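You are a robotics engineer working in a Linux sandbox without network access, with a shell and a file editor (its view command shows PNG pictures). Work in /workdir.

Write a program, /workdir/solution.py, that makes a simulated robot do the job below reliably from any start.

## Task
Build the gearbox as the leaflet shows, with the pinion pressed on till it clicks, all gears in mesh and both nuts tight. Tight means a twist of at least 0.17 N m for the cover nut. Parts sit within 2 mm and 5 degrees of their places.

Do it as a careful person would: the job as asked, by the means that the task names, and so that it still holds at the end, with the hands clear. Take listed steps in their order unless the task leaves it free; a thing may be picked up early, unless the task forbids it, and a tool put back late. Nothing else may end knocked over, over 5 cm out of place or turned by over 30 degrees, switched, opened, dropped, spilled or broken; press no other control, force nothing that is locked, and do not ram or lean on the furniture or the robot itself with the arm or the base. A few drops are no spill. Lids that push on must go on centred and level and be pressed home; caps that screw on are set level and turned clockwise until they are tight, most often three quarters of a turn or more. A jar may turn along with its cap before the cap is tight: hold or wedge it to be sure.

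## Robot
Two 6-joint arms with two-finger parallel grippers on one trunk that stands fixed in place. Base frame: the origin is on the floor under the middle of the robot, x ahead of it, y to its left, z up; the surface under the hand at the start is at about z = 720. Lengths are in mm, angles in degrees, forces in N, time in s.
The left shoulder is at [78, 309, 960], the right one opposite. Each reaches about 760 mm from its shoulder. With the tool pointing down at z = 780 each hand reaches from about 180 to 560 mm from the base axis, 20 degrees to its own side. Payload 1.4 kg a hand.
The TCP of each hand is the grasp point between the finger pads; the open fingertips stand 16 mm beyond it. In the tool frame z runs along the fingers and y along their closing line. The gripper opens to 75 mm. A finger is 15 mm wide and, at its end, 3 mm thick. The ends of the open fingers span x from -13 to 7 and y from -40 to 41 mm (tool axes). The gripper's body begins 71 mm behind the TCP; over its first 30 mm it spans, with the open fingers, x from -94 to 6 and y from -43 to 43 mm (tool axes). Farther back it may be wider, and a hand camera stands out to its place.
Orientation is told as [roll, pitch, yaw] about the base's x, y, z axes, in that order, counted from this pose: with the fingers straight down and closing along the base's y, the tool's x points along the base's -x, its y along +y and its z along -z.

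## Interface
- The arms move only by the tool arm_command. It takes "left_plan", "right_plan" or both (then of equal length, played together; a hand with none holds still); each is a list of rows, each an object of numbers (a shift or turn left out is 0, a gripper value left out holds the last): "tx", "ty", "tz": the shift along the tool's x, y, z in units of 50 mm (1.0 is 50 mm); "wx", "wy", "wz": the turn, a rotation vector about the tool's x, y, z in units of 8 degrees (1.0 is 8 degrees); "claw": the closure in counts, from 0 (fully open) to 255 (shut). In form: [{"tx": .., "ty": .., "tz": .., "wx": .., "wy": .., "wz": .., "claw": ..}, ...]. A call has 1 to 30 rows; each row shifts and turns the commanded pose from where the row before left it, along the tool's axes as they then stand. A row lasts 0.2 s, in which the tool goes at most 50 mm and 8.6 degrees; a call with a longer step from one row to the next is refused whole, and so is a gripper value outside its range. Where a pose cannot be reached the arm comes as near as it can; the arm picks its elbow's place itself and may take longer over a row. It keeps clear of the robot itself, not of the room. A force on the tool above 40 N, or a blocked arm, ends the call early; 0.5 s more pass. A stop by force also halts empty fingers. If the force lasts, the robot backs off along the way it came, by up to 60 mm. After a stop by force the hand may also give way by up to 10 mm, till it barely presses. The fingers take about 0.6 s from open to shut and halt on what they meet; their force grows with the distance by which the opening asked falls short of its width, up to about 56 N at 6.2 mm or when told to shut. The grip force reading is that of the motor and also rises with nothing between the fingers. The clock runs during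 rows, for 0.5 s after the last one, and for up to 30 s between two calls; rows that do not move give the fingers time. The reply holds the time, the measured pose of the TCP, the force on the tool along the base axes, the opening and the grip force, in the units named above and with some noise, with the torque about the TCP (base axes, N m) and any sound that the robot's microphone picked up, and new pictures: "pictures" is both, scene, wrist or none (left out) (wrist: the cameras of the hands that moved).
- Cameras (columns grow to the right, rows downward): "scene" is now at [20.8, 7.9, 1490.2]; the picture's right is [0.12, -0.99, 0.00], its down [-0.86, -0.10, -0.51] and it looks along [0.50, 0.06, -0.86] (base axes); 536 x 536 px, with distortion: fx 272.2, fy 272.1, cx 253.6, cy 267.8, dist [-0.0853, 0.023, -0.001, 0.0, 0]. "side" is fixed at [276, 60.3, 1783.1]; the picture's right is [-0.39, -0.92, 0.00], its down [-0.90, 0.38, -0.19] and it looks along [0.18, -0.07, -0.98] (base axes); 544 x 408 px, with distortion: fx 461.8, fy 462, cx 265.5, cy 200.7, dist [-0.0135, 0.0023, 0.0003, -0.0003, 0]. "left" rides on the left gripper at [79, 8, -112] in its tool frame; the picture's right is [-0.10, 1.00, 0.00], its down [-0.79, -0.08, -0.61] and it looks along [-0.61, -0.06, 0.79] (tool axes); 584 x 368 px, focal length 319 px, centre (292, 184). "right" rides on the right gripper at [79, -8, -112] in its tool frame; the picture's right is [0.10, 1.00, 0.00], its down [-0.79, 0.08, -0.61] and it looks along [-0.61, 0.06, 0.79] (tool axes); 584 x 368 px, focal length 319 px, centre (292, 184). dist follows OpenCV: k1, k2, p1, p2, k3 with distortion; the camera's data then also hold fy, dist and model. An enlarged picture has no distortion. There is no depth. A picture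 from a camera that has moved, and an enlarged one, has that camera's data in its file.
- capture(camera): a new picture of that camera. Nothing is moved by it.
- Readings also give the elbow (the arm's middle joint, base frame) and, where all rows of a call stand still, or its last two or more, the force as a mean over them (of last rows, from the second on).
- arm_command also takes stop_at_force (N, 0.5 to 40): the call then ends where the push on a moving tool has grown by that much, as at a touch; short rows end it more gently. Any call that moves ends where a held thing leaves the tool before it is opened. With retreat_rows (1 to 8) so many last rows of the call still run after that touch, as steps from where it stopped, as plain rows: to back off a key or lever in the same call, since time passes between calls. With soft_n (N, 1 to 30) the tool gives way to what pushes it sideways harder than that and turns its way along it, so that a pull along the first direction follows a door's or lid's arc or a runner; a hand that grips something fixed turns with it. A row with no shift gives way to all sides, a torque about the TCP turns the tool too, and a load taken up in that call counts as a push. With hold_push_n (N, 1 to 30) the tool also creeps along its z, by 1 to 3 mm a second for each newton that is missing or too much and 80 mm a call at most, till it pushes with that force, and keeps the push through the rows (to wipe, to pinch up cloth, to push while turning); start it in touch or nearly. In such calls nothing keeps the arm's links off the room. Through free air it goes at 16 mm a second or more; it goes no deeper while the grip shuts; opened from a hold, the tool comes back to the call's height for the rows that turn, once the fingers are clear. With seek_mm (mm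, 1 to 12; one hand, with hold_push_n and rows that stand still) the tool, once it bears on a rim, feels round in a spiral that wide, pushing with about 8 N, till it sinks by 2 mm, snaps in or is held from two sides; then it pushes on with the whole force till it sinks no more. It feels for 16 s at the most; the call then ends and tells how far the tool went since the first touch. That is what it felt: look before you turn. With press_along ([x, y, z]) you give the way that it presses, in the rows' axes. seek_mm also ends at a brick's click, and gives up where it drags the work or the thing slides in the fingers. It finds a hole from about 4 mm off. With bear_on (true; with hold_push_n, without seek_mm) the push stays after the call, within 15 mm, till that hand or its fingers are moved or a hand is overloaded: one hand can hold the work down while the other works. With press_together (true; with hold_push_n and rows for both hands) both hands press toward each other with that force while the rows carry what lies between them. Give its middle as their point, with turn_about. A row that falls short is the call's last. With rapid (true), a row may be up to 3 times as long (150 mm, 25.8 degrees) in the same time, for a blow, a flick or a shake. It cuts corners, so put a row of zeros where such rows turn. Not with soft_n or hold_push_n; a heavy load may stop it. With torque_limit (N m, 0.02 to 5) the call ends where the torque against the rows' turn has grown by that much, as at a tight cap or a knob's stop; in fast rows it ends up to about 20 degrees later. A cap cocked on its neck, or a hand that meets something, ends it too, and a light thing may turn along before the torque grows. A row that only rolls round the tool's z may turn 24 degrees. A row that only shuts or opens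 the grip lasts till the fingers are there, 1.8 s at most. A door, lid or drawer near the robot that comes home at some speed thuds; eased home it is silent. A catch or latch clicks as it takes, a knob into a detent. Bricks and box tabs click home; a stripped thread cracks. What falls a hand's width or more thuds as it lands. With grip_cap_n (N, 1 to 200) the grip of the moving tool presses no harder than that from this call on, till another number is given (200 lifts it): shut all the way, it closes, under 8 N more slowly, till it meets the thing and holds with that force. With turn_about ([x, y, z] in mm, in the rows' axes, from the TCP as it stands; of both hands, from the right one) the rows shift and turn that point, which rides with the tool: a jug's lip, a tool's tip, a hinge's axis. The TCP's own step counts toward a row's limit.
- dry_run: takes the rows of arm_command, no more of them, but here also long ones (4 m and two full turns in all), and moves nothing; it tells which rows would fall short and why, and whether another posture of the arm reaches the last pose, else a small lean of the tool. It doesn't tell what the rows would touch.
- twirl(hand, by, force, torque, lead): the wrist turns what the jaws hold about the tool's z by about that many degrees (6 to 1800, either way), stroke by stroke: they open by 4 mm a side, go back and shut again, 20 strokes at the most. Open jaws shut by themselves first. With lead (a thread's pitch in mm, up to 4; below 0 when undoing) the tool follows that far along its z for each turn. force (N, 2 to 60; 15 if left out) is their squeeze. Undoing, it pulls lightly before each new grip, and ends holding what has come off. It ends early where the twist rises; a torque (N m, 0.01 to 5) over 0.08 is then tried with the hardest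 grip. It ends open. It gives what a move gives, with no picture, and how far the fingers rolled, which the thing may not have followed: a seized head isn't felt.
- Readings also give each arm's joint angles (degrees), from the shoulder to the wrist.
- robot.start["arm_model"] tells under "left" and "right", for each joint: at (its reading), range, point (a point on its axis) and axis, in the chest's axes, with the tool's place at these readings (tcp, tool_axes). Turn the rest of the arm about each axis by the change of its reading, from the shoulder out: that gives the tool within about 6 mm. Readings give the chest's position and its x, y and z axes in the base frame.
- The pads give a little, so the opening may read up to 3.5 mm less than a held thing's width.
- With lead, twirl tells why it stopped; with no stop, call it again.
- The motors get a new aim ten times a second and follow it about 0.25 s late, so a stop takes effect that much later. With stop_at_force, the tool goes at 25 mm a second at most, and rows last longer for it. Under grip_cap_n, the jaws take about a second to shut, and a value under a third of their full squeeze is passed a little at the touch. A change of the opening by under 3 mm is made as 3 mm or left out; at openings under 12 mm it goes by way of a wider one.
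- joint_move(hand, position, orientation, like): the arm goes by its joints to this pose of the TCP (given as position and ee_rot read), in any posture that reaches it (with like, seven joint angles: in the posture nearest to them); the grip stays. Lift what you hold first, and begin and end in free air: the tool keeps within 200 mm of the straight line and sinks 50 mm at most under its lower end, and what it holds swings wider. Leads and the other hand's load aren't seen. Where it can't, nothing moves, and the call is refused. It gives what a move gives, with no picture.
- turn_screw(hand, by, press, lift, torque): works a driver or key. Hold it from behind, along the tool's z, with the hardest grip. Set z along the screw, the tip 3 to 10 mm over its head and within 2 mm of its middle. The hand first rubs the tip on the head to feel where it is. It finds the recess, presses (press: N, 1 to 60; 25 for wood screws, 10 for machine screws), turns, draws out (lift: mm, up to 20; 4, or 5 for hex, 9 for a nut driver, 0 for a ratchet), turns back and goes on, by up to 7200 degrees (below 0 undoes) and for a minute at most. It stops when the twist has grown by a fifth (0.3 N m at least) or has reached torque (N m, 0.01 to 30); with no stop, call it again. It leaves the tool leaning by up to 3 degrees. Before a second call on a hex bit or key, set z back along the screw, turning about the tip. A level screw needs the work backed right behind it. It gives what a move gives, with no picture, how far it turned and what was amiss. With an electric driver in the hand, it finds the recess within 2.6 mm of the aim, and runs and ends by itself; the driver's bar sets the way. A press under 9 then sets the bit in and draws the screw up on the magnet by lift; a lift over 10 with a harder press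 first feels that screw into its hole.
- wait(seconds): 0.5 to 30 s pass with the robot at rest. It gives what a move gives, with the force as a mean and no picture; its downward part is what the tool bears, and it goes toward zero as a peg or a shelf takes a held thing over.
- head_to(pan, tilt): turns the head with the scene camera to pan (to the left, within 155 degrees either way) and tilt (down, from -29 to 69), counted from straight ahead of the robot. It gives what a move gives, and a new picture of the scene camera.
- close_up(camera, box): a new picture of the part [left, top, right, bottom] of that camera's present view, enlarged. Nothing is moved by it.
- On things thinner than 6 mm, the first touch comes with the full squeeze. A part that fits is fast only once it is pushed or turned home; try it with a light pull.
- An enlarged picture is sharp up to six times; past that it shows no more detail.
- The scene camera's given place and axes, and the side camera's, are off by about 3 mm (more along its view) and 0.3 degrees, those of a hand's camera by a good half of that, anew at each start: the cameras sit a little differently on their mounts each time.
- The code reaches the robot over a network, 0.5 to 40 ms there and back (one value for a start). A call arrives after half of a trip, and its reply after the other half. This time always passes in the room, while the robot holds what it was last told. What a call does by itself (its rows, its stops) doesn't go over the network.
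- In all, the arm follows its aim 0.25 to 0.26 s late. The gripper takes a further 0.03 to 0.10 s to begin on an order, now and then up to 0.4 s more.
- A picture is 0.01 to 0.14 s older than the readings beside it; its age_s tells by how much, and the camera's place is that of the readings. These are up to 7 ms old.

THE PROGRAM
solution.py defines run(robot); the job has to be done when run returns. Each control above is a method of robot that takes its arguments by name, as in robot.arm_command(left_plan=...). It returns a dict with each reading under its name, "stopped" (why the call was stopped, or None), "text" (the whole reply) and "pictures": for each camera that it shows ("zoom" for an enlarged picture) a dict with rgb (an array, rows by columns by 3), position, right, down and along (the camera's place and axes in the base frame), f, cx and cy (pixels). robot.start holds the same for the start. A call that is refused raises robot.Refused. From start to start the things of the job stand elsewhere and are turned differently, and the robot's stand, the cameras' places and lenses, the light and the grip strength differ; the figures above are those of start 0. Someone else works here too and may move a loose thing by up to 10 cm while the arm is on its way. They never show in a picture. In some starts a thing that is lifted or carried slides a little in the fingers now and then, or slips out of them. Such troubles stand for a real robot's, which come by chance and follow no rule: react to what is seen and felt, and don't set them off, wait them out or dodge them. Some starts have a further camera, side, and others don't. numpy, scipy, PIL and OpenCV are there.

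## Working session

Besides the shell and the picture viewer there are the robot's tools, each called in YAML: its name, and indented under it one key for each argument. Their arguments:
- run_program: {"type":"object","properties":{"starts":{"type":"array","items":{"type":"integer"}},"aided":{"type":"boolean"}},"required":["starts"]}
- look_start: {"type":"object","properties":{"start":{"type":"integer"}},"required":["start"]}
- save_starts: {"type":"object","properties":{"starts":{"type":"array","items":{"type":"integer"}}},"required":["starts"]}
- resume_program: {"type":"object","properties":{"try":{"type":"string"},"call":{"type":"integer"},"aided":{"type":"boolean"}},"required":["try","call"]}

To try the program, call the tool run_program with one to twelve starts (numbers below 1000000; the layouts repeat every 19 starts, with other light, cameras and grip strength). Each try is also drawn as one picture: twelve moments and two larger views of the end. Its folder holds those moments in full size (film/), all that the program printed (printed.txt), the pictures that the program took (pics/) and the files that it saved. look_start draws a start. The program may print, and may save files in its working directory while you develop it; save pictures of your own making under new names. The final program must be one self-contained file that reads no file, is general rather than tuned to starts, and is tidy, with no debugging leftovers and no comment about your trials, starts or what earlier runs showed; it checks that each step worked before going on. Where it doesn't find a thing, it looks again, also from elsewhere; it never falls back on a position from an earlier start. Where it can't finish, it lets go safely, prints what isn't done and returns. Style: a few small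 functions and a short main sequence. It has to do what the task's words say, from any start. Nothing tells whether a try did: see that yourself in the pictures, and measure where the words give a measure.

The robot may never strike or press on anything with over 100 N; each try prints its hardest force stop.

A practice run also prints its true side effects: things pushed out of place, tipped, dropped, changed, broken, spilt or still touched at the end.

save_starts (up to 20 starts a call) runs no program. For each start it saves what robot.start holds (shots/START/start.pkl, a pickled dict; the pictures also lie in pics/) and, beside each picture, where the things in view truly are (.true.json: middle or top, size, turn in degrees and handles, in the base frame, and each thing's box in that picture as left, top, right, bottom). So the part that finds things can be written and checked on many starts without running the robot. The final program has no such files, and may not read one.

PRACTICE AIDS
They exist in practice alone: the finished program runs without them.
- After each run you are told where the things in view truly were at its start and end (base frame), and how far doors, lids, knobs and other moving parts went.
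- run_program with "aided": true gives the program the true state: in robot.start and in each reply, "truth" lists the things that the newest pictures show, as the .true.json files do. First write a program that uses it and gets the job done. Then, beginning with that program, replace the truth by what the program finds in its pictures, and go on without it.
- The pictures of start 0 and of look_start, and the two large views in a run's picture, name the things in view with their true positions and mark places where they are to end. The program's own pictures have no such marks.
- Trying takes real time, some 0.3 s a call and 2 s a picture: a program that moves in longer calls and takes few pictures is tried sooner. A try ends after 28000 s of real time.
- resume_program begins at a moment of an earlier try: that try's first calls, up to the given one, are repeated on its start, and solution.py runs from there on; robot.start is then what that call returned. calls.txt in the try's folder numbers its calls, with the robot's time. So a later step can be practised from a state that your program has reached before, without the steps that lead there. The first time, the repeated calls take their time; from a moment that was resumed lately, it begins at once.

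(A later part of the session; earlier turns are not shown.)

```bash
cd /workdir/dev; wc -l src/*.py; cat mk.sh; cat src/a_geometry.py
```

```text
  197 src/a_geometry.py
  152 src/b_vision.py
  249 src/c_arm.py
  280 src/d_bench.py
  220 src/e_steps.py
   41 src/f_main.py
 1139 total
#!/bin/bash
# mk.sh [tail]: builds dev/sol.py (clean) and solution.py (clean + dev tail)
cd /workdir/dev
cat src/[a-z]_*.py > sol.py
if [ -n "$1" ]; then cat sol.py devtail.py "$1" > ../solution.py; else cp sol.py ../solution.py; fi
python3 -m py_compile ../solution.py
"""Builds the leaflet's gearbox with two soft arms that are guided by their hand cameras.

Poses are 4 x 4 matrices (mm, degrees) in the work frame, which lies on the mat under the middle of the housing.
"""
from collections import namedtuple

import cv2
import numpy as np
from numpy.linalg import inv, norm
from scipy.ndimage import gaussian_filter1d
from scipy.spatial.transform import Rotation


class Setback(Exception):
    """A step did not work and may be tried again."""


# ---------------------------------------------------------------- poses

def frame(origin, axes=np.eye(3)):
    pose = np.eye(4)
    pose[:3, :3], pose[:3, 3] = axes, origin
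    return pose


def twist(d):
    """Pose from a shift and a rotation vector."""
    return frame(d[:3], Rotation.from_rotvec(d[3:], degrees=True).as_matrix())


def untwist(pose):
    return np.concatenate([pose[..., :3, 3], Rotation.from_matrix(pose[..., :3, :3]).as_rotvec(degrees=True)], -1)


def upright(x=0, y=0, z=0, yaw=0):
    return twist([x, y, z, 0, 0, yaw])


def raised(pose, height):
    return upright(z=height) @ pose


def yaw_of(pose):
    return np.degrees(np.arctan2(pose[1, 0] - pose[0, 1], pose[0, 0] + pose[1, 1]))


def lean_of(pose):
    return np.degrees(np.arccos(np.clip(pose[2, 2], -1, 1)))


def wrap(angle, period=360):
    return (angle + period / 2) % period - period / 2


def apply(pose, points):
    return np.asarray(points, float) @ pose[:3, :3].T + pose[:3, 3]


def unit(v):
    return v / np.maximum(norm(v, axis=-1, keepdims=True), 1e-9)


# ---------------------------------------------------------------- models of the things

# A tint is the mix of red, green and blue in which a face is brighter than what lies round it.
LIGHT, WARM = np.ones(3) / 3, np.array([1, 0, -1.])
RED, YELLOW, BLUE = np.array([1, -.3, -.2]), np.array([.6, .4, -.7]), np.array([-.7, 0, 1])
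STEP, EITHER, RIDGE = range(3)      # kinds of edge: brighter inside, brighter on either side, a thin line
SHANK = 3                           # a rod of which only the flanks show

Solid = namedtuple('Solid', 'x y half_x half_y corner bottom top tint kind teeth', defaults=[STEP, 0])


def rod(radius, bottom, top, tint, x=0, y=0, kind=STEP):
    return Solid(x, y, radius, radius, radius, bottom, top, tint, kind)


def cog(teeth, bottom, top, tint):
    return rod(.75 * teeth + 1.5, bottom, top, tint)._replace(teeth=teeth)


def hole(radius, level, tint, y=0):
    return rod(radius, level, level, -tint, y=y)


def compound(teeth, tint):
    return [cog(teeth, 0, 6, tint), cog(12, 6, 17, tint), hole(3.1, 17, tint)]


class Body:
    """A rigid thing made of upright solids; its pose is None till it has been seen."""

    def __init__(self, name, solids, pose=None, lines=np.zeros((0, 10))):
        self.name, self.solids, self.pose, self.lines = name, solids, pose, lines
        self.sizes = np.array([s[:7] for s in solids], float)
        self.height = self.sizes[:, 6].max()
        self.radius = self.sizes[:, 2:4].max()
        self.round = self.sizes[0, 2] == self.sizes[0, 3]

    def outside(self, flat):
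        """Distance of points (..., solid, 2) from the footprint of each solid."""
        q = np.abs(flat - self.sizes[:, :2]) - self.sizes[:, 2:4] + self.sizes[:, 4:5]
        return norm(np.maximum(q, 0), axis=-1) + np.minimum(q.max(-1), 0) - self.sizes[:, 4]

    def distance(self, points):
        """Distance of work-frame points from each solid and the space under it (..., solid)."""
        local = apply(inv(self.pose), points)[..., None, :]
        aside, above = self.outside(local[..., :2]), local[..., 2] - self.sizes[:, 6]
        return np.where(above > 0, np.hypot(np.maximum(aside, 0), above), aside)

    def covers(self, points, eye):
        """Which solid hides which point from the eye (point, solid); all in the body's own frame."""
        start, ray = points[:, None], (eye - points)[:, None]
        rise = np.where(np.abs(ray[..., 2]) < 1e-6, 1e-6, ray[..., 2])
        ends = (self.sizes[:, 5] + .2 - start[..., 2]) / rise, (self.sizes[:, 6] - .2 - start[..., 2]) / rise
        near, far = np.clip(np.minimum(*ends), 0, 1), np.clip(np.maximum(*ends), 0, 1)
        closest = ((self.sizes[:, :2] - start[..., :2]) * ray[..., :2]).sum(-1) / ((ray[..., :2] ** 2).sum(-1) + 1e-9)
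        along = np.stack([near, (near + far) / 2, far, np.clip(closest, near, far)])
        inside = self.outside(start[..., :2] + along[..., None] * ray[..., :2]).min(0) < .4
        return inside & (far > near) & (self.sizes[:, 6] > self.sizes[:, 5])


def strokes(a, b, tint, kind, step):
    """Cuts the segments a-b into marks: rows of point, half length, tint and kind, with the inside on the left."""
    count = np.maximum(1, np.round(norm(b - a, axis=1) / step)).astype(int)
    i = np.repeat(np.arange(len(count)), count)
    share = (np.arange(len(i)) - np.repeat(np.cumsum(count) - count, count) + .5) / count[i]
    span = (b - a)[i]
    return np.c_[a[i] + share[:, None] * span, .4 * span / count[i, None],
                 np.broadcast_to(tint, a.shape)[i], np.broadcast_to(kind, count.shape)[i]]


def outline(solid):
    """Corners of a solid's footprint, anticlockwise."""
    if solid.teeth:
        radius = np.tile(solid.corner - np.array([3.3, 1.6, .2, .2, 1.6, 3.3]), solid.teeth)
        first = 0 if solid.teeth == 12 else .5          # unturned, a small gear has a tooth on +y and a wheel a gap
        angle = np.repeat((np.arange(solid.teeth) + first) * 2 * np.pi / solid.teeth + np.pi / 2, 6)
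        angle += np.tile([-.95, -.9, -.3, .3, .9, .95], solid.teeth) / radius
        return np.c_[radius * np.cos(angle), radius * np.sin(angle)]
    count = 24 if solid.corner > 4 else 16 if solid.corner else 4
    angle = (np.arange(count) + .5) * 2 * np.pi / count
    way = np.c_[np.cos(angle), np.sin(angle)]
    reach = np.array(solid[2:4]) - solid.corner
    return solid[:2] + np.sign(way) * reach + way * solid.corner / np.cos(np.pi / count)


def edges(solid, eye, step):
    """Marks along the top rim of a solid and down its two flanks, as the eye sees them."""
    flat = outline(solid)
    a, low = (np.c_[flat, np.full(len(flat), z)] for z in (solid.top, solid.bottom))
    b = np.roll(a, -1, 0)
    front = np.cross(eye - a, b - a)[:, 2] > 0
    down, up = front & ~np.roll(front, 1), ~front & np.roll(front, 1)
    flanks = np.r_[a[down], low[up]], np.r_[low[down], a[up]]
    if solid.kind == SHANK:
        return strokes(*flanks, solid.tint, EITHER, step / 3)
    marks = [strokes(a, b, solid.tint, np.where(front & (solid.top > solid.bottom), EITHER, solid.kind), step)]
    if solid.top - solid.bottom > 3 and not solid.teeth:
        marks.append(strokes(*flanks, solid.tint, solid.kind, step / 2))
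        if solid.half_x == solid.half_y == solid.corner and solid.bottom < 2:
            marks.append(strokes(low[front], np.roll(low, -1, 0)[front], solid.tint, EITHER, step))
    return np.vstack(marks)


def pin(radius, bottom, top, y=0):
    """A steel pin with tapered ends."""
    return [rod(radius, bottom + 3, top - 3, LIGHT, y=y, kind=SHANK), rod(radius * .63, bottom, top, LIGHT, y=y, kind=EITHER)]


SPINDLE, BUSHES, STUDS = 72, (41.6, 9.7, -23.7, -58.6), (97, -99)       # y on the housing
DECK, BUSH_TOPS, STUD_TOP = 33.8, (35.6, 42.6, 49.6, 56.6), 88          # heights over the mat
RACK_HOLES = [(-125, y, 3) for y in (100, 55, 10)]

MAT = Solid(-40, 0, 161, 306, 8, -.3, -.3, -WARM)
HOUSING = [Solid(0, 0, 31, 112, 6, 0, DECK, -LIGHT), rod(13, DECK, 34.3, LIGHT, y=SPINDLE),
           rod(2, 36, 44.5, LIGHT, y=SPINDLE, kind=SHANK),
           *[rod(6.3, DECK, top, WARM, y=y) for y, top in zip(BUSHES, BUSH_TOPS)],
           *[solid for y in STUDS for solid in pin(2.8, DECK - 3, STUD_TOP, y)]]
FIXTURES = [*[Solid(x, 0, 4.8, 80.7, 0, 0, 9.7, WARM) for x in (-36.8, 36.8)],
            *[Solid(0, y, 22.4, 5, 0, 0, 9.7, WARM) for y in (-117.7, 117.7)],
            *[Solid(-135, y, 24, 5, 0, 0, 7, WARM) for y in (-246, -104)],
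            *[rod(2.5, 0, 12, WARM, -45, y) for y in (-262, 262)],
            Solid(-125, 54.8, 13.2, 64.7, 0, 0, 17.5, WARM), Solid(60, -255, 14.7, 14.7, 0, 0, 17.5, WARM)]
GRID = strokes(np.array([[x, -300, .15] for x in np.arange(-190.3, 111, 50)] + [[-190, y, .15] for y in range(-300, 301, 50)]),
               np.array([[x, 300, .15] for x in np.arange(-190.3, 111, 50)] + [[110, y, .15] for y in range(-300, 301, 50)]),
               LIGHT, RIDGE, 10)

PINION = [cog(12, 0, 12, YELLOW), hole(2, 12, YELLOW)]
AXLE = pin(3, 0, 58)
OUTPUT = [cog(34, 16, 22, BLUE), rod(9, 22, 31.3, BLUE), *pin(3, 0, 54)]
PILLAR = [rod(7, 0, 41, LIGHT, kind=EITHER), hole(3.3, 40.2, LIGHT)]
COVER = [Solid(0, 0, 17, 112, 6, 0, 5, LIGHT), *[Solid(x, 0, 1, 75, 0, 5, 10, LIGHT) for x in (-16, 16)],
         rod(8.8, 5, 5, -WARM, y=BUSHES[3]), *[hole(3.4, 5, LIGHT, y) for y in STUDS + BUSHES]]
NUT = [rod(11.7, 1.5, 12, 1.4 * RED), hole(3, 12, LIGHT)]
```

```bash
cd /workdir/dev; cat src/b_vision.py
```

```text
# ---------------------------------------------------------------- fitting models to pictures

Fit = namedtuple('Fit', 'pose quality spread')


def camera_pose(picture):
    axes = np.array([picture['right'], picture['down'], picture['along']]).T
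    return frame(picture['position'], Rotation.from_matrix(axes).as_matrix())


def moved(pose, marks):
    return np.c_[apply(pose, marks[:, :3]), marks[:, 3:6] @ pose[:3, :3].T, marks[:, 6:]]


class Sight:
    """A picture with the pose of its camera and a mask of what the robot's own hand hides."""

    def __init__(self, picture, camera, hand=()):
        self.image, self.camera = picture['rgb'].astype(np.float32), camera
        self.focal, self.centre = picture['f'], np.array([picture['cx'], picture['cy']]) - .5
        self.free = np.zeros(self.image.shape[:2], np.uint8)
        self.free[3:-3, 3:-3] = 1
        for corners in hand:
            hull = cv2.convexHull(np.int32(self.pixels(corners)))
            cv2.fillConvexPoly(self.free, hull, 0)
            cv2.polylines(self.free, [hull], True, 0, 3)

    def pixels(self, points):
        seen = apply(inv(self.camera), points)
        return seen[..., :2] / np.maximum(seen[..., 2:], 1) * self.focal + self.centre

    def sample(self, layer, points):
        column, row = np.moveaxis(np.clip(np.rint(self.pixels(points)), 0, np.array(self.free.shape[::-1]) - 1), -1, 0)
        return layer[row.astype(int), column.astype(int)]

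    def marks(self, body, others, step=8):
        """The body's marks that can be seen from here, in the work frame."""
        eye = self.camera[:3, 3]
        own_eye = apply(inv(body.pose), eye)
        groups = [edges(solid, own_eye, step) for solid in body.solids] + [body.lines]
        owner = np.repeat(np.arange(len(groups)), [len(g) for g in groups])
        marks = np.vstack(groups)
        hidden = (body.covers(marks[:, :3], own_eye) & (owner[:, None] != np.arange(len(body.solids)))).any(1)
        marks = moved(body.pose, marks[~hidden])
        marks = marks[self.sample(self.free, marks[:, :3]) > 0]
        for other in others:
            if other is not body:
                back = inv(other.pose)
                marks = marks[~other.covers(apply(back, marks[:, :3]), apply(back, eye)).any(1)]
        return marks

    def profiles(self, marks, pivot, reach):
        """Edge strength across each mark within reach pixels, and how a twist at the pivot shifts the mark."""
        at = self.pixels(marks[:, :3])
        half = self.pixels(marks[:, :3] + marks[:, 3:6]) - at
        normal = unit(half)[:, ::-1] * [-1, 1]
        across = at[:, None] + np.arange(-reach - 2, reach + 3)[:, None] * normal[:, None]
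        colour = np.mean([cv2.remap(self.image, np.float32(across + w * half[:, None]), None, cv2.INTER_LINEAR,
                                    borderMode=cv2.BORDER_REPLICATE) for w in np.linspace(-1, 1, 5)], 0)
        v = gaussian_filter1d(np.einsum('nkc,nc->nk', colour, marks[:, 6:9]), .6, axis=1)
        light = gaussian_filter1d(colour.mean(2), 2, axis=1)[:, 2:-2] + 15
        step = (v[:, 1:-3] - v[:, 3:-1]) / light / .12
        ridge = (2 * v[:, 2:-2] - v[:, :-4] - v[:, 4:] - .5 * np.abs(v[:, :-4] - v[:, 4:])) / light / .04
        strength = np.choose(marks[:, 9:].astype(int), [step, 1.5 * np.abs(step), ridge])
        seen = apply(inv(self.camera), marks[:, :3])
        slope = np.c_[normal, -(normal * seen[:, :2]).sum(1) / seen[:, 2]] * self.focal / seen[:, 2:]
        slope = slope @ (inv(self.camera) @ pivot)[:3, :3]
        return strength, np.c_[slope, np.radians(np.cross(apply(inv(pivot), marks[:, :3]), slope))]

    def rough_twist(self, marks, pivot, doubt):
        """Evolves a population of twists toward the one that lays most marks on edges."""
        spread = np.median(norm(self.profiles(marks, pivot, 1)[1] * doubt, axis=1))
        reach = int(np.clip(3.5 * spread, 6, 90))
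        strength, slope = self.profiles(marks, pivot, reach)
        rng = np.random.default_rng(len(marks))
        crowd = rng.normal(size=(1500, 6)) * doubt
        for generation in range(10):
            soft = gaussian_filter1d(np.clip(strength - .3, 0, 1), max(.8, spread / 4 * .7 ** generation), axis=1)
            soft = np.sqrt(soft + .02 * soft.max())
            soft[:, [0, -1]] = soft.mean(1, keepdims=True)
            score = soft[np.arange(len(marks)), np.clip(np.rint(crowd @ slope.T).astype(int) + reach, 0, 2 * reach)].sum(1)
            best = crowd[np.argsort(.02 * ((crowd / doubt) ** 2).sum(1) - score / (score.std() + 1e-9))[:40]]
            a, b, c = best[rng.integers(40, size=(3, 500))]
            crowd = np.vstack([best, a + .5 * (b - c)])
        return best[0]

    def fit(self, marks, pivot, doubt, rough=False):
        """The motion that lays the marks on the picture's edges; doubt is its expected size in the pivot's axes."""
        doubt = np.maximum(doubt, 1e-3)
        if len(marks) < 8:
            return Fit(np.eye(4), 0, doubt)
        total = self.rough_twist(marks, pivot, doubt) if rough else np.zeros(6)
        rows = np.arange(len(marks))
        for reach in (4, 3, 2, 2):
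            strength, slope = self.profiles(moved(pivot @ twist(total) @ inv(pivot), marks), pivot, reach + 1)
            steps, inner = np.arange(-reach, reach + 1), strength[:, 1:-1]
            peaks = np.clip(inner, 0, 4) * (inner >= strength[:, :-2]) * (inner >= strength[:, 2:])
            i = np.argmax(peaks * np.exp(-.5 * (steps / reach) ** 2), 1)
            before, peak, after = (strength[rows, i + k] for k in range(3))
            offset = steps[i] + np.clip(.5 * (after - before) / np.maximum(2 * peak - before - after, 1e-6), -.5, .5)
            trust, change = np.clip(peaks[rows, i] - .25, 0, 1), np.zeros(6)
            for scale in (reach / 2, reach / 3, max(reach / 5, .5)):
                weighted = slope.T * 2 * trust / (1 + ((offset - slope @ change) / scale) ** 2) ** 2
                information = weighted @ slope + np.diag(doubt ** -2)
                change = np.linalg.solve(information, weighted @ offset - total / doubt ** 2)
            total = total + change
        quality = np.mean(np.minimum(3 * trust, 1) * np.exp(-(offset - slope @ change) ** 2))
        return Fit(pivot @ twist(total) @ inv(pivot), quality, np.sqrt(np.diag(inv(information))))

    def contrast(self, solids, spots, reach, count):
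        """How well the top rims of the solids stand out when they are put at each spot (x, y, z, yaw)."""
        marks = np.vstack([edges(s._replace(bottom=s.top), np.zeros(3), 4 * reach) for s in solids])
        marks = marks[np.random.default_rng(0).permutation(len(marks))[:count]]
        outward = reach * unit(marks[:, [4, 3, 5]] * [1, -1, 0])
        pairs = np.stack([marks[:, :3] - outward, marks[:, :3] + outward])
        scale = self.focal / norm(spots[:, :3].mean(0) - self.camera[:3, 3])
        soft = cv2.GaussianBlur(self.image, (0, 0), max(.5, reach * scale / 2))
        scores = []
        for some in np.array_split(spots, len(spots) // 5000 + 1):
            flat = (pairs[..., 0] + 1j * pairs[..., 1]) * np.exp(1j * np.radians(some[:, 3]))[:, None, None]
            points = np.stack(np.broadcast_arrays(flat.real, flat.imag, pairs[..., 2]), -1) + some[:, None, None, :3]
            colour = self.sample(soft, points)
            step = ((colour[:, 0] - colour[:, 1]) * marks[:, 6:9]).sum(2) / (colour.mean((1, 3)) + 15)
            scores.append((np.tanh(step / .25) * self.sample(self.free, points[:, 0])).mean(1))
        return np.concatenate(scores)

    def find(self, body, spots, pitch, others, doubt, tries):
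        """The best fit of the body near the most promising spots, which lie pitch apart."""
        plain = [rod(s.corner - 1.5, s.bottom, s.top, s.tint) if s.teeth else s for s in body.solids]
        score = self.contrast(plain, spots, max(pitch, 2), 40)
        best, model = Fit(None, 0, None), Body(body.name, body.solids, lines=body.lines)
        for _ in range(tries):
            spot = spots[np.argmax(score)]
            score[(norm(spots[:, :3] - spot[:3], axis=1) < 4 * pitch) & (np.abs(wrap(spots[:, 3] - spot[3])) < 20)] = -1
            if body.solids[0].teeth:
                near = lattice(spot[:3], 1.5, .75, np.arange(0, 180, 1.5))
                spot = near[np.argmax(self.contrast([s for s in body.solids if s.teeth], near, .7, 100))]
            model.pose = upright(*spot)
            for rough in (pitch > 2, False):
                fit = self.fit(self.marks(model, others), model.pose, doubt, rough)
                model.pose = fit.pose @ model.pose
            if fit.quality > best.quality:
                best = fit._replace(pose=model.pose)
        return best


def lattice(centre, reach, pitch, yaws=(0,)):
    """Spots (x, y, z, yaw) round a centre."""
    x, y = (c + np.arange(-r, r + 1e-6, pitch) for c, r in zip(centre, np.broadcast_to(reach, 2)))
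    return np.stack(np.meshgrid(x, y, centre[2], yaws), -1).reshape(-1, 4)
```

```bash
cd /workdir/dev; cat src/c_arm.py
```

```text
# ---------------------------------------------------------------- the arms

JOINTS = [0, 1, 3, 4, 5, 6]
FRICTION = np.array([.28, .55, .42, .38, .48, .36])     # how far a sliding joint trails its command
BACKLASH = np.array([.13, 0, 0, 0, .07, 0])             # how far a link trails its motor
STIFFNESS = np.array([80, 80, 80, 10, 10, 10.])         # N m per radian
JERK = .08                                              # how far off a small step of a joint ends
CARRY = 112                                             # nothing crosses the bench lower than this
FINGERS_DOWN = frame([0, 0, 0], np.diag([-1., 1, -1]))
TIP = np.array([2, 0, 15.])                             # between the fingertips, in the tool frame

# A finger in the tool frame with y counted from its pad: the outline that the hand camera sees, and its bulk.
FINGER_RIM = np.array([[7, 15.9, -35], [7, 6.9, -13.5], [7, 2.26, 12.5], [7, 0, 13.15], [-4, 0, 14.7], [-16.9, 0, .2], [-35, 1.35, -19]])
FINGER = np.array([[x, y, z] for z in np.arange(-58, 16, 4.6)
                   for y in (0, np.interp(z, [-58, -35, -13.5, 16], [27, 16, 7.5, 3]))
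                   for x in np.arange(7, np.interp(z, [-58, -50, -36, 0, 16], [-96, -75, -52, -19, -6]), -4)])
PALM = np.array([[x, y, z] for x in np.linspace(-94, 10, 9) for y in np.linspace(-50, 50, 11) for z in (-56, -75)])
CAMERA = np.array([[x, y, z] for x in (30, 50, 70, 100) for y in (-22, -8, 8, 22) for z in (-103, -120, -135)])


def both_fingers(points, opening):
    return [(points + [0, opening / 2, 0]) * [1, side, 1] for side in (1, -1)]


def claw_for(opening):
    return int(np.clip(round(255 * (1 - opening / 75)), 0, 255))


def ramp(rows):
    """The share of a move that is done after each row, gentle at both ends; at full pace it would take so many rows."""
    count = np.arange(int(rows + 3) if rows > 1.5 else int(rows + 1))
    pace = np.minimum(np.minimum(count, count[::-1]) + 1, 3)
    return np.cumsum(pace) / pace.sum()


def hand_at(point, heading, tilt):
    """Tool pose with the fingertips just over the point, closing level and leaning forward along the heading."""
    corner = 5 * np.sin(np.radians(tilt)) + 1
    return upright(*point, heading) @ twist([0, 0, corner, 0, -tilt, 0]) @ FINGERS_DOWN @ frame(-TIP)


class Arm:
    """One arm: its kinematics, what is known of its errors, and motion that allows for its friction."""

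    def __init__(self, robot, side):
        self.robot, self.side = robot, side
        model = robot.start['arm_model'][side]
        chest = frame(robot.start['chest position'], np.transpose(robot.start['chest axes']))
        self.home, self.limits = np.array(model['at'])[JOINTS], np.array(model['range'])[JOINTS]
        self.axes = unit(np.array(model['axis'])[JOINTS] @ chest[:3, :3].T)
        self.points = apply(chest, np.array(model['point'])[JOINTS])
        self.tool = chest @ frame(model['tcp'], Rotation.from_matrix(np.transpose(model['tool_axes'])).as_matrix())
        self.screws = np.zeros((6, 4, 4))
        self.screws[:, :3, :3] = np.cross(np.eye(3), self.axes[:, None])
        self.screws[:, :3, 3] = np.cross(self.points, self.axes)
        self.work = np.eye(4)               # the work frame in the base frame
        self.motors = self.home
        self.lag = np.zeros(6)              # command minus motor
        self.play = np.zeros(6)             # motor minus link
        self.error = np.zeros(6)            # true joint angle minus link, as last seen by the camera
        self.free = True                    # whether the last move was through free air
        self.last_seen = None               # motor angles at the last look
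        self.load = self.hold = None        # the part in the fingers and its pose in the tool frame
        self.read(robot.start)
        self.mount = inv(self.forward(self.motors)[0]) @ camera_pose(robot.start['pictures'][side])

    def forward(self, joints):
        """Tool poses in the base frame, and their change per degree of each joint."""
        angle = np.radians(joints - self.home)[..., None, None]
        links = np.eye(4) + np.sin(angle) * self.screws + (1 - np.cos(angle)) * (self.screws @ self.screws)
        for i in range(1, 6):
            links[..., i, :, :] = links[..., i - 1, :, :] @ links[..., i, :, :]
        pose = links[..., 5, :, :] @ self.tool
        axes = (links[..., :3, :3] @ self.axes[..., None])[..., 0]
        points = (links[..., :3, :3] @ self.points[..., None])[..., 0] + links[..., :3, 3]
        return pose, np.concatenate([np.radians(np.cross(axes, pose[..., None, :3, 3] - points)), axes], -1).swapaxes(-1, -2)

    def inverse(self, poses, joints):
        """Joint angles for tool poses in the base frame, sought from the given ones, and how far they miss."""
        joints = np.broadcast_to(joints, poses.shape[:-2] + (6,)).astype(float)
        weight = np.array([1, 1, 1, 4, 4, 4.])
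        for _ in range(30):
            now, slope = self.forward(joints)
            miss = untwist(poses @ inv(now))
            miss[..., :3] = poses[..., :3, 3] - now[..., :3, 3]
            miss, slope = miss * weight, slope * weight[:, None]
            if np.abs(miss).max() < .005:
                break
            back = slope.swapaxes(-1, -2)
            step = np.linalg.solve(back @ slope + .01 * np.eye(6), back @ miss[..., None])[..., 0]
            joints = joints + step * 20 / np.maximum(np.abs(step).max(-1, keepdims=True), 20)
            joints[..., 2] = np.maximum(joints[..., 2], 12)
        return joints, norm(miss, axis=-1)

    def read(self, reply):
        """Takes the motors' angles from a reply; the tool's position refines their last digit."""
        motors = np.array(reply[self.side + '_joint angles'])[JOINTS]
        pose, slope = self.forward(motors)
        miss = reply[self.side + '_position'] - pose[:3, 3]
        motors = motors + np.linalg.solve(slope[:3].T @ slope[:3] + 4 * np.eye(6), slope[:3].T @ miss)
        self.play = np.clip(self.play + motors - self.motors, -BACKLASH, BACKLASH)
        self.motors, self.opening, self.reply = motors, reply[self.side + '_grip_width'], reply

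    @property
    def joints(self):
        return self.motors - self.play + self.error

    @property
    def pose(self):
        return inv(self.work) @ self.forward(self.joints)[0]

    @property
    def holding(self):
        return self.load is not None and -4.5 < self.opening - self.load.width < 2

    @property
    def hang(self):
        """How far the fingertips or the load hang below the tool's origin."""
        lowest = min(apply(self.pose, TIP)[2], (self.pose @ self.hold)[2, 3] if self.load else np.inf)
        return self.pose[2, 3] - lowest

    @property
    def friction(self):
        """The shoulder rubs the more, the farther the arm is stretched out."""
        return FRICTION + [0, np.interp(self.motors[1], [5, 50], [0, .45]), 0, 0, 0, 0]

    def seen_at(self, pose):
        self.error = self.error + self.inverse(self.work @ pose, self.joints)[0] - self.joints
        self.last_seen = self.motors

    def send(self, rows, **options):
        reply = self.robot.arm_command(**{self.side + '_plan': rows}, **options)
        self.read(reply)
        if reply['stopped'] or 'out of reach' in reply['text']:
            self.lag = np.zeros(6)
            raise Setback(reply['stopped'] or f'the {self.side} hand fell short')
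        if self.load and not self.holding:
            raise Setback(f'the {self.load.name} is no longer in the fingers')
        return reply

    def steps(self, path):
        """The tool's steps between joint angles, in the units of a row."""
        poses = self.forward(path)[0]
        return untwist(inv(poses[:-1]) @ poses[1:]) / [50, 50, 50, 8, 8, 8]

    def command(self, targets, claw=None, **options):
        """Plays joint commands as rows of tool steps."""
        path = np.vstack([self.motors + self.lag, targets])
        longest = 2.9 if options.get('rapid') else .97
        pieces = (norm(self.steps(path).reshape(-1, 2, 3), axis=2).max(1) / longest).astype(int) + 1
        path = np.vstack([path[:1]] + [np.linspace(a, b, n + 1)[1:] for a, b, n in zip(path, path[1:], pieces)])
        rows = [dict(zip(('tx', 'ty', 'tz', 'wx', 'wy', 'wz'), map(float, step))) for step in self.steps(path)] + [{'tx': 0}]
        if claw is not None:
            rows[0]['claw'] = claw
        for first in range(0, len(rows), 30):
            reply = self.send(rows[first:first + 30], **options)
        self.lag = targets[-1] - self.motors
        return reply

    def follow(self, path, free=True, **options):
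        """Takes the links along a path of joint angles; each command leads by the friction and backlash."""
        motors, lag, play, at = self.motors, self.lag, self.play, self.joints
        targets, way = [], np.zeros(6)
        for joints in path:
            go = np.abs(joints - at) > .02
            way = np.where(go, np.sign(joints - at), way)
            lead = np.where(go & self.free & (lag * way > self.friction), lag, way * self.friction)
            lag = np.where(go, lead, lag if self.free else np.clip(lag, -self.friction, self.friction))
            play, at = np.where(go, way * BACKLASH, play), np.where(go, joints, at)
            targets.append(at - self.error + play + lag)
        reply = self.command(targets, **options)
        self.free = free
        if free:
            slid = (way * (self.motors - motors) > .05) | (np.abs(path[-1] - path[0]) > 2)
            self.lag = np.where(slid, way * self.friction, self.lag)
        return reply

    def wind_up(self, wrench):
        """By how much the commands must lead the motors for a force (N) and a torque (N m) on the load."""
        slope = self.slope_at(self.hold[:3, 3] if self.load else TIP)
        return np.degrees(np.degrees(wrench[:3] @ slope[:3]) / 1000 + wrench[3:] @ slope[3:]) / STIFFNESS

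    def lean(self, change):
        """Shifts the joint commands while the hand is in touch with something."""
        self.free = False
        return self.command(self.motors + self.lag + np.outer(np.linspace(0, 1, int(np.abs(change).max() / .8) + 2)[1:], change))

    def press(self, push):
        """Pushes straight down (N) on what the hand touches, or eases off."""
        lag = self.wind_up([0, 0, -push, 0, 0, 0])
        lag[1:3] += np.sign(lag[1:3]) * self.friction[1:3]
        return self.lean(lag - self.lag)

    def slope_at(self, point):
        """How a point that rides on the tool shifts and turns in the work frame per degree of each joint."""
        pose, slope = self.forward(self.joints)
        slope[:3] += np.radians(np.cross(slope[3:].T, pose[:3, :3] @ point)).T
        return np.kron(np.eye(2), self.work[:3, :3].T) @ slope

    def line(self, goal, speed):
        """Joint path for a straight move of the fingertips at speed mm a row."""
        start, end = self.joints, self.inverse(self.work @ goal, self.posture(goal))[0]
        a, b = apply(self.work @ self.pose, TIP), apply(self.work @ goal, TIP)
        turn = norm(untwist(inv(self.pose) @ goal)[3:])
        rows = max(norm(b - a) / speed, turn / 6, np.abs(end - start).max() / 8)
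        share = ramp(rows)[:, None]
        guess = start + share * (end - start)
        poses = self.forward(guess)[0]
        poses[:, :3, 3] = a + share * (b - a) - poses[:, :3, :3] @ TIP
        return self.inverse(poses, guess)[0]

    def posture(self, poses):
        """Rough joint angles for tool poses in the work frame."""
        poses = self.work @ poses
        out = poses[..., :2, 3] - self.points[0, :2]
        bearing = np.degrees(np.arctan2(out[..., 1], out[..., 0]))
        heading = np.degrees(np.arctan2(-poses[..., 0, 1], poses[..., 1, 1]))
        way = np.sign(self.axes[0, 2])
        return np.stack(np.broadcast_arrays(way * bearing, 45, 60, 60, 90, way * wrap(bearing - heading)), -1)

    def move(self, goal, speed=35, **options):
        return self.follow(self.line(goal, speed), **options)

    def rise(self):
        """Lifts the fingertips and the load above all that stands on the bench."""
        lacking = CARRY + self.hang - self.pose[2, 3]
        if lacking > 10:
            self.move(raised(self.pose, lacking), 20)

    def miss(self, goal, point):
        """What a point that rides on the tool lacks to its place at the goal, and the turn that is lacking."""
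        pose = self.pose
        return np.r_[apply(goal, point) - apply(pose, point), untwist(goal @ inv(pose))[3:]]

    def trim(self, goal, point, weight):
        """A small correction by those joints whose jerks harm the least."""
        slope = self.slope_at(point) * weight[:, None]
        miss, options = self.miss(goal, point) * weight, []
        for used in np.array(list(np.ndindex((2,) * 6))):
            step = np.linalg.lstsq(slope * used, miss, rcond=1e-4)[0]
            options.append((norm(miss - slope @ step) ** 2 + norm(slope * used * JERK) ** 2 + .02 * step @ step, step))
        return self.follow([self.joints + min(options, key=lambda option: option[0])[1]])

    def set_opening(self, width):
        aim = self.motors + self.lag
        self.send([{'claw': claw_for(width)}])
        self.lag = aim - self.motors
```

```bash
cd /workdir/dev; cat src/d_bench.py
```

```text
# ---------------------------------------------------------------- the bench

MAT_HEIGHT = 740
PARKS = {'left': ([230, 450, 960], 20), 'right': ([230, -450, 960], -20)}
SHELF = 215, 875        # the hand camera keeps ahead of or above the robot's own shelf (base frame)
TILTS = 0, 10, 18, 25, 30, 35, 40
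STANDING = np.array([2, 2, 0, 0, 0, 3.])        # how a thing that rests on the board may be off


class Part(Body):
    """A loose part: its seat (y, z) on the housing, how far over the seat it meets its pin or hole,
    the height and width at which it is gripped, and how high its foot stands on the board."""

    def __init__(self, name, solids, seat, entry, grip, width, stand=0):
        super().__init__(name, solids)
        self.seat, self.entry, self.grip, self.width, self.stand = upright(0, *seat), entry, grip, width, stand
        self.placed = self.tight = False
        self.failed = []        # headings at which a hand has tried in vain

    @property
    def stance(self):
        """The pose, less a round part's turn about its own axis."""
        return frame(self.pose[:3, 3]) if self.round else self.pose

    @property
    def racked(self):
        return self.name == 'axle' and norm(self.pose[:3, 3] - RACK_HOLES, axis=1).min() < 3


def parts_list():
    """The parts in the leaflet's order."""
    gears = zip(('white gear', 'yellow gear', 'red gear'), (28, 30, 32), (LIGHT, YELLOW, RED), BUSHES, BUSH_TOPS)
    return [Part('pinion', PINION, (SPINDLE, 35), 10, 2.5, 21),
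            *[Part('axle', AXLE, (y, 24), top - 24, 38, 6, 3) for y, top in zip(BUSHES[:3], BUSH_TOPS)],
            *[Part(name, compound(teeth, tint), (y, top), 82 - top, 8, 21) for name, teeth, tint, y, top in gears],
            Part('blue gear', OUTPUT, (BUSHES[3], BUSH_TOPS[3] - 16), 16, 24, 18, 2),
            *[Part('pillar', PILLAR, (y, DECK), STUD_TOP - DECK, 26, 14) for y in STUDS],
            Part('cover', COVER, (0, 75), 19.6, -1, 34, 7),
            *[Part('nut', NUT, (y, 80), 8, 3, 23.4) for y in STUDS]]


class Bench:
    """The board, the housing, the parts and the arms, as last seen."""

    def __init__(self, robot):
        self.robot, self.parts = robot, parts_list()
        self.arms = [Arm(robot, side) for side in PARKS]
        self.board = Body('board', [MAT] + FIXTURES, np.eye(4), GRID)
        self.housing = Body('housing', HOUSING, np.eye(4))
        self.work = None

    @property
    def bodies(self):
        for arm in self.arms:
            if arm.load:
                arm.load.pose = arm.pose @ arm.hold
        return [self.board, self.housing] + [part for part in self.parts if part.pose is not None]

    def park(self, arm):
        place, heading = PARKS[arm.side]
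        goal = inv(arm.work) @ hand_at(place, heading, 0)
        if norm(untwist(inv(goal) @ arm.pose)) > 30:
            arm.rise()
            arm.move(goal, 42)

    def head_sight(self, box):
        picture = self.robot.close_up(camera='scene', box=[float(v) for v in box])['pictures']['zoom']
        return Sight(picture, inv(self.work) @ camera_pose(picture))

    def align(self, sight, pivot, doubt):
        """Corrects the pose of a sight's camera by the board and the housing."""
        for rough in (True, False):
            marks = np.vstack([sight.marks(body, self.bodies) for body in (self.board, self.housing)])
            fit = sight.fit(marks, pivot, doubt, rough)
            sight.camera = inv(fit.pose) @ sight.camera
        return fit

    def find_board(self):
        """Sets the work frame from the whole view of the head camera."""
        self.work = np.eye(4)
        rows, columns = self.robot.start['pictures']['scene']['rgb'].shape[:2]
        sight = self.head_sight([0, 0, columns, rows])
        spots = lattice([480, 0, MAT_HEIGHT], [260, 300], 10, np.arange(-180, 180, 6))
        fit = sight.find(Body('board', [MAT, HOUSING[0]]), spots, 10, [], np.array([8, 8, 5, .3, .3, 3]), 4)
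        self.work = fit.pose
        return fit

    def head_sights(self):
        """Two enlarged views from the head that cover the mat."""
        whole = Sight(self.robot.start['pictures']['scene'], inv(self.work) @ camera_pose(self.robot.start['pictures']['scene']))
        sights = []
        for side in (-1, 1):
            corners = whole.pixels([[x, side * y, z] for x in (-205, 125) for y in (-30, 315) for z in (0, 50)])
            sights.append(self.head_sight([*corners.min(0), *corners.max(0)]))
            self.align(sights[-1], np.eye(4), np.array([5, 5, 5, .5, .5, 1.5]))
        return sights

    def spots_for(self, part, sight):
        """Free places on the board where the part could stand, and their pitch."""
        if part.name == 'axle':
            spots, pitch = np.c_[RACK_HOLES, np.zeros(3)], 1
        else:
            pitch = 2 if part.round else 6
            spots = lattice([MAT.x, 0, part.stand], [MAT.half_x, MAT.half_y], pitch, [0] if part.round else np.arange(0, 360, 4))
        spots = spots[sight.sample(sight.free, spots[:, :3] + [0, 0, part.height]) > 0]
        for body in self.bodies[1:]:
            spots = spots[body.distance(spots[:, :3]).min(1) > part.sizes[0, 2] - 2]
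        return spots, pitch

    def seek(self, part, sights):
        """Looks for a part all over the board."""
        best = Fit(None, .5, None)
        for sight in sights:
            spots, pitch = self.spots_for(part, sight)
            if len(spots):
                fit = sight.find(part, spots, pitch, self.bodies, STANDING * pitch / 2, 4)
                best = max(best, fit, key=lambda fit: fit.quality)
        part.pose = best.pose

    def survey(self):
        """Checks from the head that each loose part is where it was, and seeks the others, large ones first."""
        for arm in self.arms:
            self.park(arm)
        sights = self.head_sights()
        loose = [part for part in self.parts if not part.placed]
        for part in loose:
            if part.pose is not None and not any(self.refind(sight, part, 2, .5) for sight in sights):
                part.pose = None
        for part in sorted(loose, key=lambda part: -part.radius):
            if part.pose is None:
                self.seek(part, sights)
        for name in ('axle', 'pillar', 'nut'):
            alike = [part for part in loose if part.name == name]
            poses = sorted((part.pose for part in alike), key=lambda pose: np.inf if pose is None else -pose[1, 3])
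            for part, pose in zip(alike, poses):
                part.pose = pose

    def set_up(self):
        for arm in self.arms:
            self.calibrate(arm)
            self.park(arm)
        self.find_board()
        for arm in self.arms:
            arm.work = self.work
        self.survey()

    def calibrate(self, arm):
        """Finds from the open fingers how the camera sits on the hand."""
        sight = Sight(self.robot.start['pictures'][arm.side], arm.mount)
        left, right = both_fingers(FINGER_RIM, 75)
        marks = strokes(np.r_[left[:-1], right[1:]], np.r_[left[1:], right[:-1]], -LIGHT, STEP, 2)
        fit = sight.fit(marks, np.eye(4), np.array([2, 2, 2, .15, .15, .15]), True)
        arm.mount = inv(fit.pose) @ arm.mount
        return fit

    def hand_sight(self, arm, picture):
        hand = [apply(arm.pose, points) for points in both_fingers(FINGER, arm.opening + 1) + [PALM * [1, 1.5, 1]]]
        return Sight(picture, arm.pose @ arm.mount, hand)

    def look(self, arm):
        """Takes a picture with the hand camera and learns from it where the hand truly is."""
        picture = self.robot.capture(camera=arm.side)['pictures'][arm.side]
        gone = 100 if arm.last_seen is None else min(norm(arm.motors - arm.last_seen), 60)
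        doubt = np.repeat([1.2 + .08 * gone, .3 + .025 * gone], 3)
        for widen in (1, 2):
            sight = self.hand_sight(arm, picture)
            fit = self.align(sight, frame(apply(arm.pose, TIP)), widen * doubt)
            if fit.quality > .3:
                arm.seen_at(sight.camera @ inv(arm.mount))
                return self.hand_sight(arm, picture)
        raise Setback('the hand camera cannot make out the board')

    def refind(self, sight, part, reach, least=.4):
        """Looks for a resting part within reach of where it was; tells whether it is there."""
        if part.racked:
            reach = .2
        spots = lattice(part.pose[:3, 3], int(reach), 1, [yaw_of(part.pose)])
        others = [body for body in self.bodies if body is not part]
        fit = sight.find(part, spots, 1, others, np.minimum(STANDING, [reach, reach, 0, 0, 0, 3]), 2)
        if fit.quality > least:
            part.pose = fit.pose
        return fit.quality > least

    def height_of(self, sight, part):
        """How high over its seat a part stands on its pin or in its hole."""
        part.pose = raised(self.housing.pose @ part.seat, part.pose[2, 3] - part.seat[2, 3]) @ upright(yaw=yaw_of(part.pose))
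        fit = sight.fit(sight.marks(part, self.bodies), part.pose, np.array([.3, .3, 1.5, 0, 0, 2]), True)
        if fit.quality < .3:
            raise Setback(f'the {part.name} is not at its place')
        part.pose = fit.pose @ part.pose
        return part.pose[2, 3] - part.seat[2, 3]

    def check_hold(self, sight, arm, doubt=(.4, .3, 2, .2, 1, 1)):
        """Measures how the part sits in the fingers now: about as it was gripped, unless it has slid far."""
        part, pose = arm.load, arm.pose
        arm.hold = arm.grasp
        pivot = upright(*apply(pose, TIP), yaw_of(pose @ FINGERS_DOWN))
        marks = sight.marks(part, self.bodies)
        fit, slid = (sight.fit(marks, pivot, np.array(spread), True) for spread in (doubt, [3, .4, 5, .3, 6, 3]))
        if fit.quality < .4 and slid.quality > max(fit.quality + .2, .45):
            arm.hold = arm.grasp = inv(pose) @ slid.pose @ part.pose
        elif fit.quality > .3:
            arm.hold = inv(pose) @ fit.pose @ part.pose
        return fit, slid

    def gaps(self, poses, opening, but):
        """The least gap between the hand at each pose and each solid on the bench."""
        points = np.vstack(both_fingers(FINGER, opening) + [PALM, CAMERA])
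        points = points @ poses[:, :3, :3].swapaxes(1, 2) + poses[:, None, :3, 3]
        gaps = []
        for body in self.bodies:
            if body is not but:
                near = (points[..., 2] < body.pose[2, 3] + body.height + 20) & (norm(points[..., :2] - body.pose[:2, 3], axis=-1) < body.radius + 30)
                gap = np.full(near.shape + (len(body.solids),), 20, np.float32)
                gap[near] = body.distance(points[near])
                gaps.append(gap.min(1))
        return np.hstack(gaps)

    def effort(self, arm, poses, opening, part):
        """How awkward it is for the arm to stand at each pose and to rise from it."""
        cost = np.zeros(len(poses))
        for heading in part.failed:
            cost += 2 * np.exp(-(wrap(np.degrees(np.arctan2(-poses[:, 0, 1], poses[:, 1, 1])) - heading) / 25) ** 2)
        for rise in (0, CARRY + part.grip + 15 - poses[0, 2, 3]):
            joints, miss = arm.inverse(arm.work @ raised(poses, rise), arm.posture(poses))
            room = np.minimum(joints - arm.limits[:, 0], arm.limits[:, 1] - joints).min(1)
            cost += (np.maximum(60 - joints[:, 2], 0) / 30) ** 2 + (joints[:, 5] / 110) ** 2
            camera = (arm.forward(joints - arm.error)[0] @ arm.mount)[:, :3, 3]
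            cost += (np.maximum(np.minimum(SHELF[0] - camera[:, 0], SHELF[1] - camera[:, 2]), 0) / 5) ** 2
            cost[(miss > .5) | (room < 7) | (joints[:, 2] < 20)] = np.inf
        able = np.isfinite(cost)
        if able.any():
            gaps = self.gaps(poses[able], opening, part)
            cost[able] += (np.maximum(6 - gaps, 0) ** 2).sum(1) / 5 + np.where(gaps.min(1) < .3, 100, 0)
        return cost

    def setting_effort(self, arm, part, hold):
        """The yaws at which a part that is held so can go on, and the effort of each; a nut needs room to turn on."""
        yaws = np.arange(-180, 180, 5) if part.round else [0]
        poses = np.array([self.housing.pose @ part.seat @ upright(yaw=yaw) @ inv(hold) for yaw in yaws])
        cost = self.effort(arm, poses, part.width + 7, part)
        if part.name == 'nut':
            cost = np.max([np.roll(cost, steps) for steps in range(11)], 0)
        return yaws, cost

    def plan(self, part):
        """The arm and the grip, counted from the part's stance, with which it is best taken and set down."""
        if part.pose is None:
            raise Setback(f'the {part.name} is nowhere to be seen')
        options = []
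        for arm in self.arms:
            for tilt in TILTS:
                if part.round:
                    grips = np.array([hand_at([0, 0, part.grip], heading, tilt) for heading in range(-120, 121, 5)])
                    put = self.setting_effort(arm, part, inv(grips[0]))[1].min()
                else:
                    grips = np.array([hand_at([0, y, part.grip], heading, tilt) for heading in (-90, 90) for y in range(-50, 51, 10)])
                    put = self.effort(arm, self.housing.pose @ part.seat @ grips, part.width + 7, part) + (grips[:, 1, 3] / 40) ** 2
                cost = self.effort(arm, part.stance @ grips, part.width + 14, part) + put + ((tilt - 10) / 20) ** 2
                options.append((cost.min(), arm, grips[np.argmin(cost)]))
        cost, arm, grip = min(options, key=lambda option: option[0])
        if cost > 100:
            raise Setback(f'no hand can bring the {part.name} to its place')
        return arm, grip

    def plan_strokes(self, nut):
        """The arm that turns a nut best, its pose where a stroke begins, and the angle of a stroke."""
        options, headings = [], np.arange(150, -151, -5)
        for arm in self.arms:
            for tilt in TILTS:
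                poses = np.array([self.housing.pose @ nut.seat @ hand_at([0, 0, nut.grip], heading, tilt) for heading in headings])
                easy = np.r_[False, self.effort(arm, poses, nut.width + 12, nut) < 3, False]
                for first, end in np.flatnonzero(np.diff(easy)).reshape(-1, 2):
                    angle = min(headings[first] - headings[end - 1], 200)
                    options.append((angle - 1.5 * abs(tilt - 10), arm, poses[first], angle))
        if not options:
            raise Setback('no hand can turn the nut')
        return max(options, key=lambda option: option[0])[1:]
```

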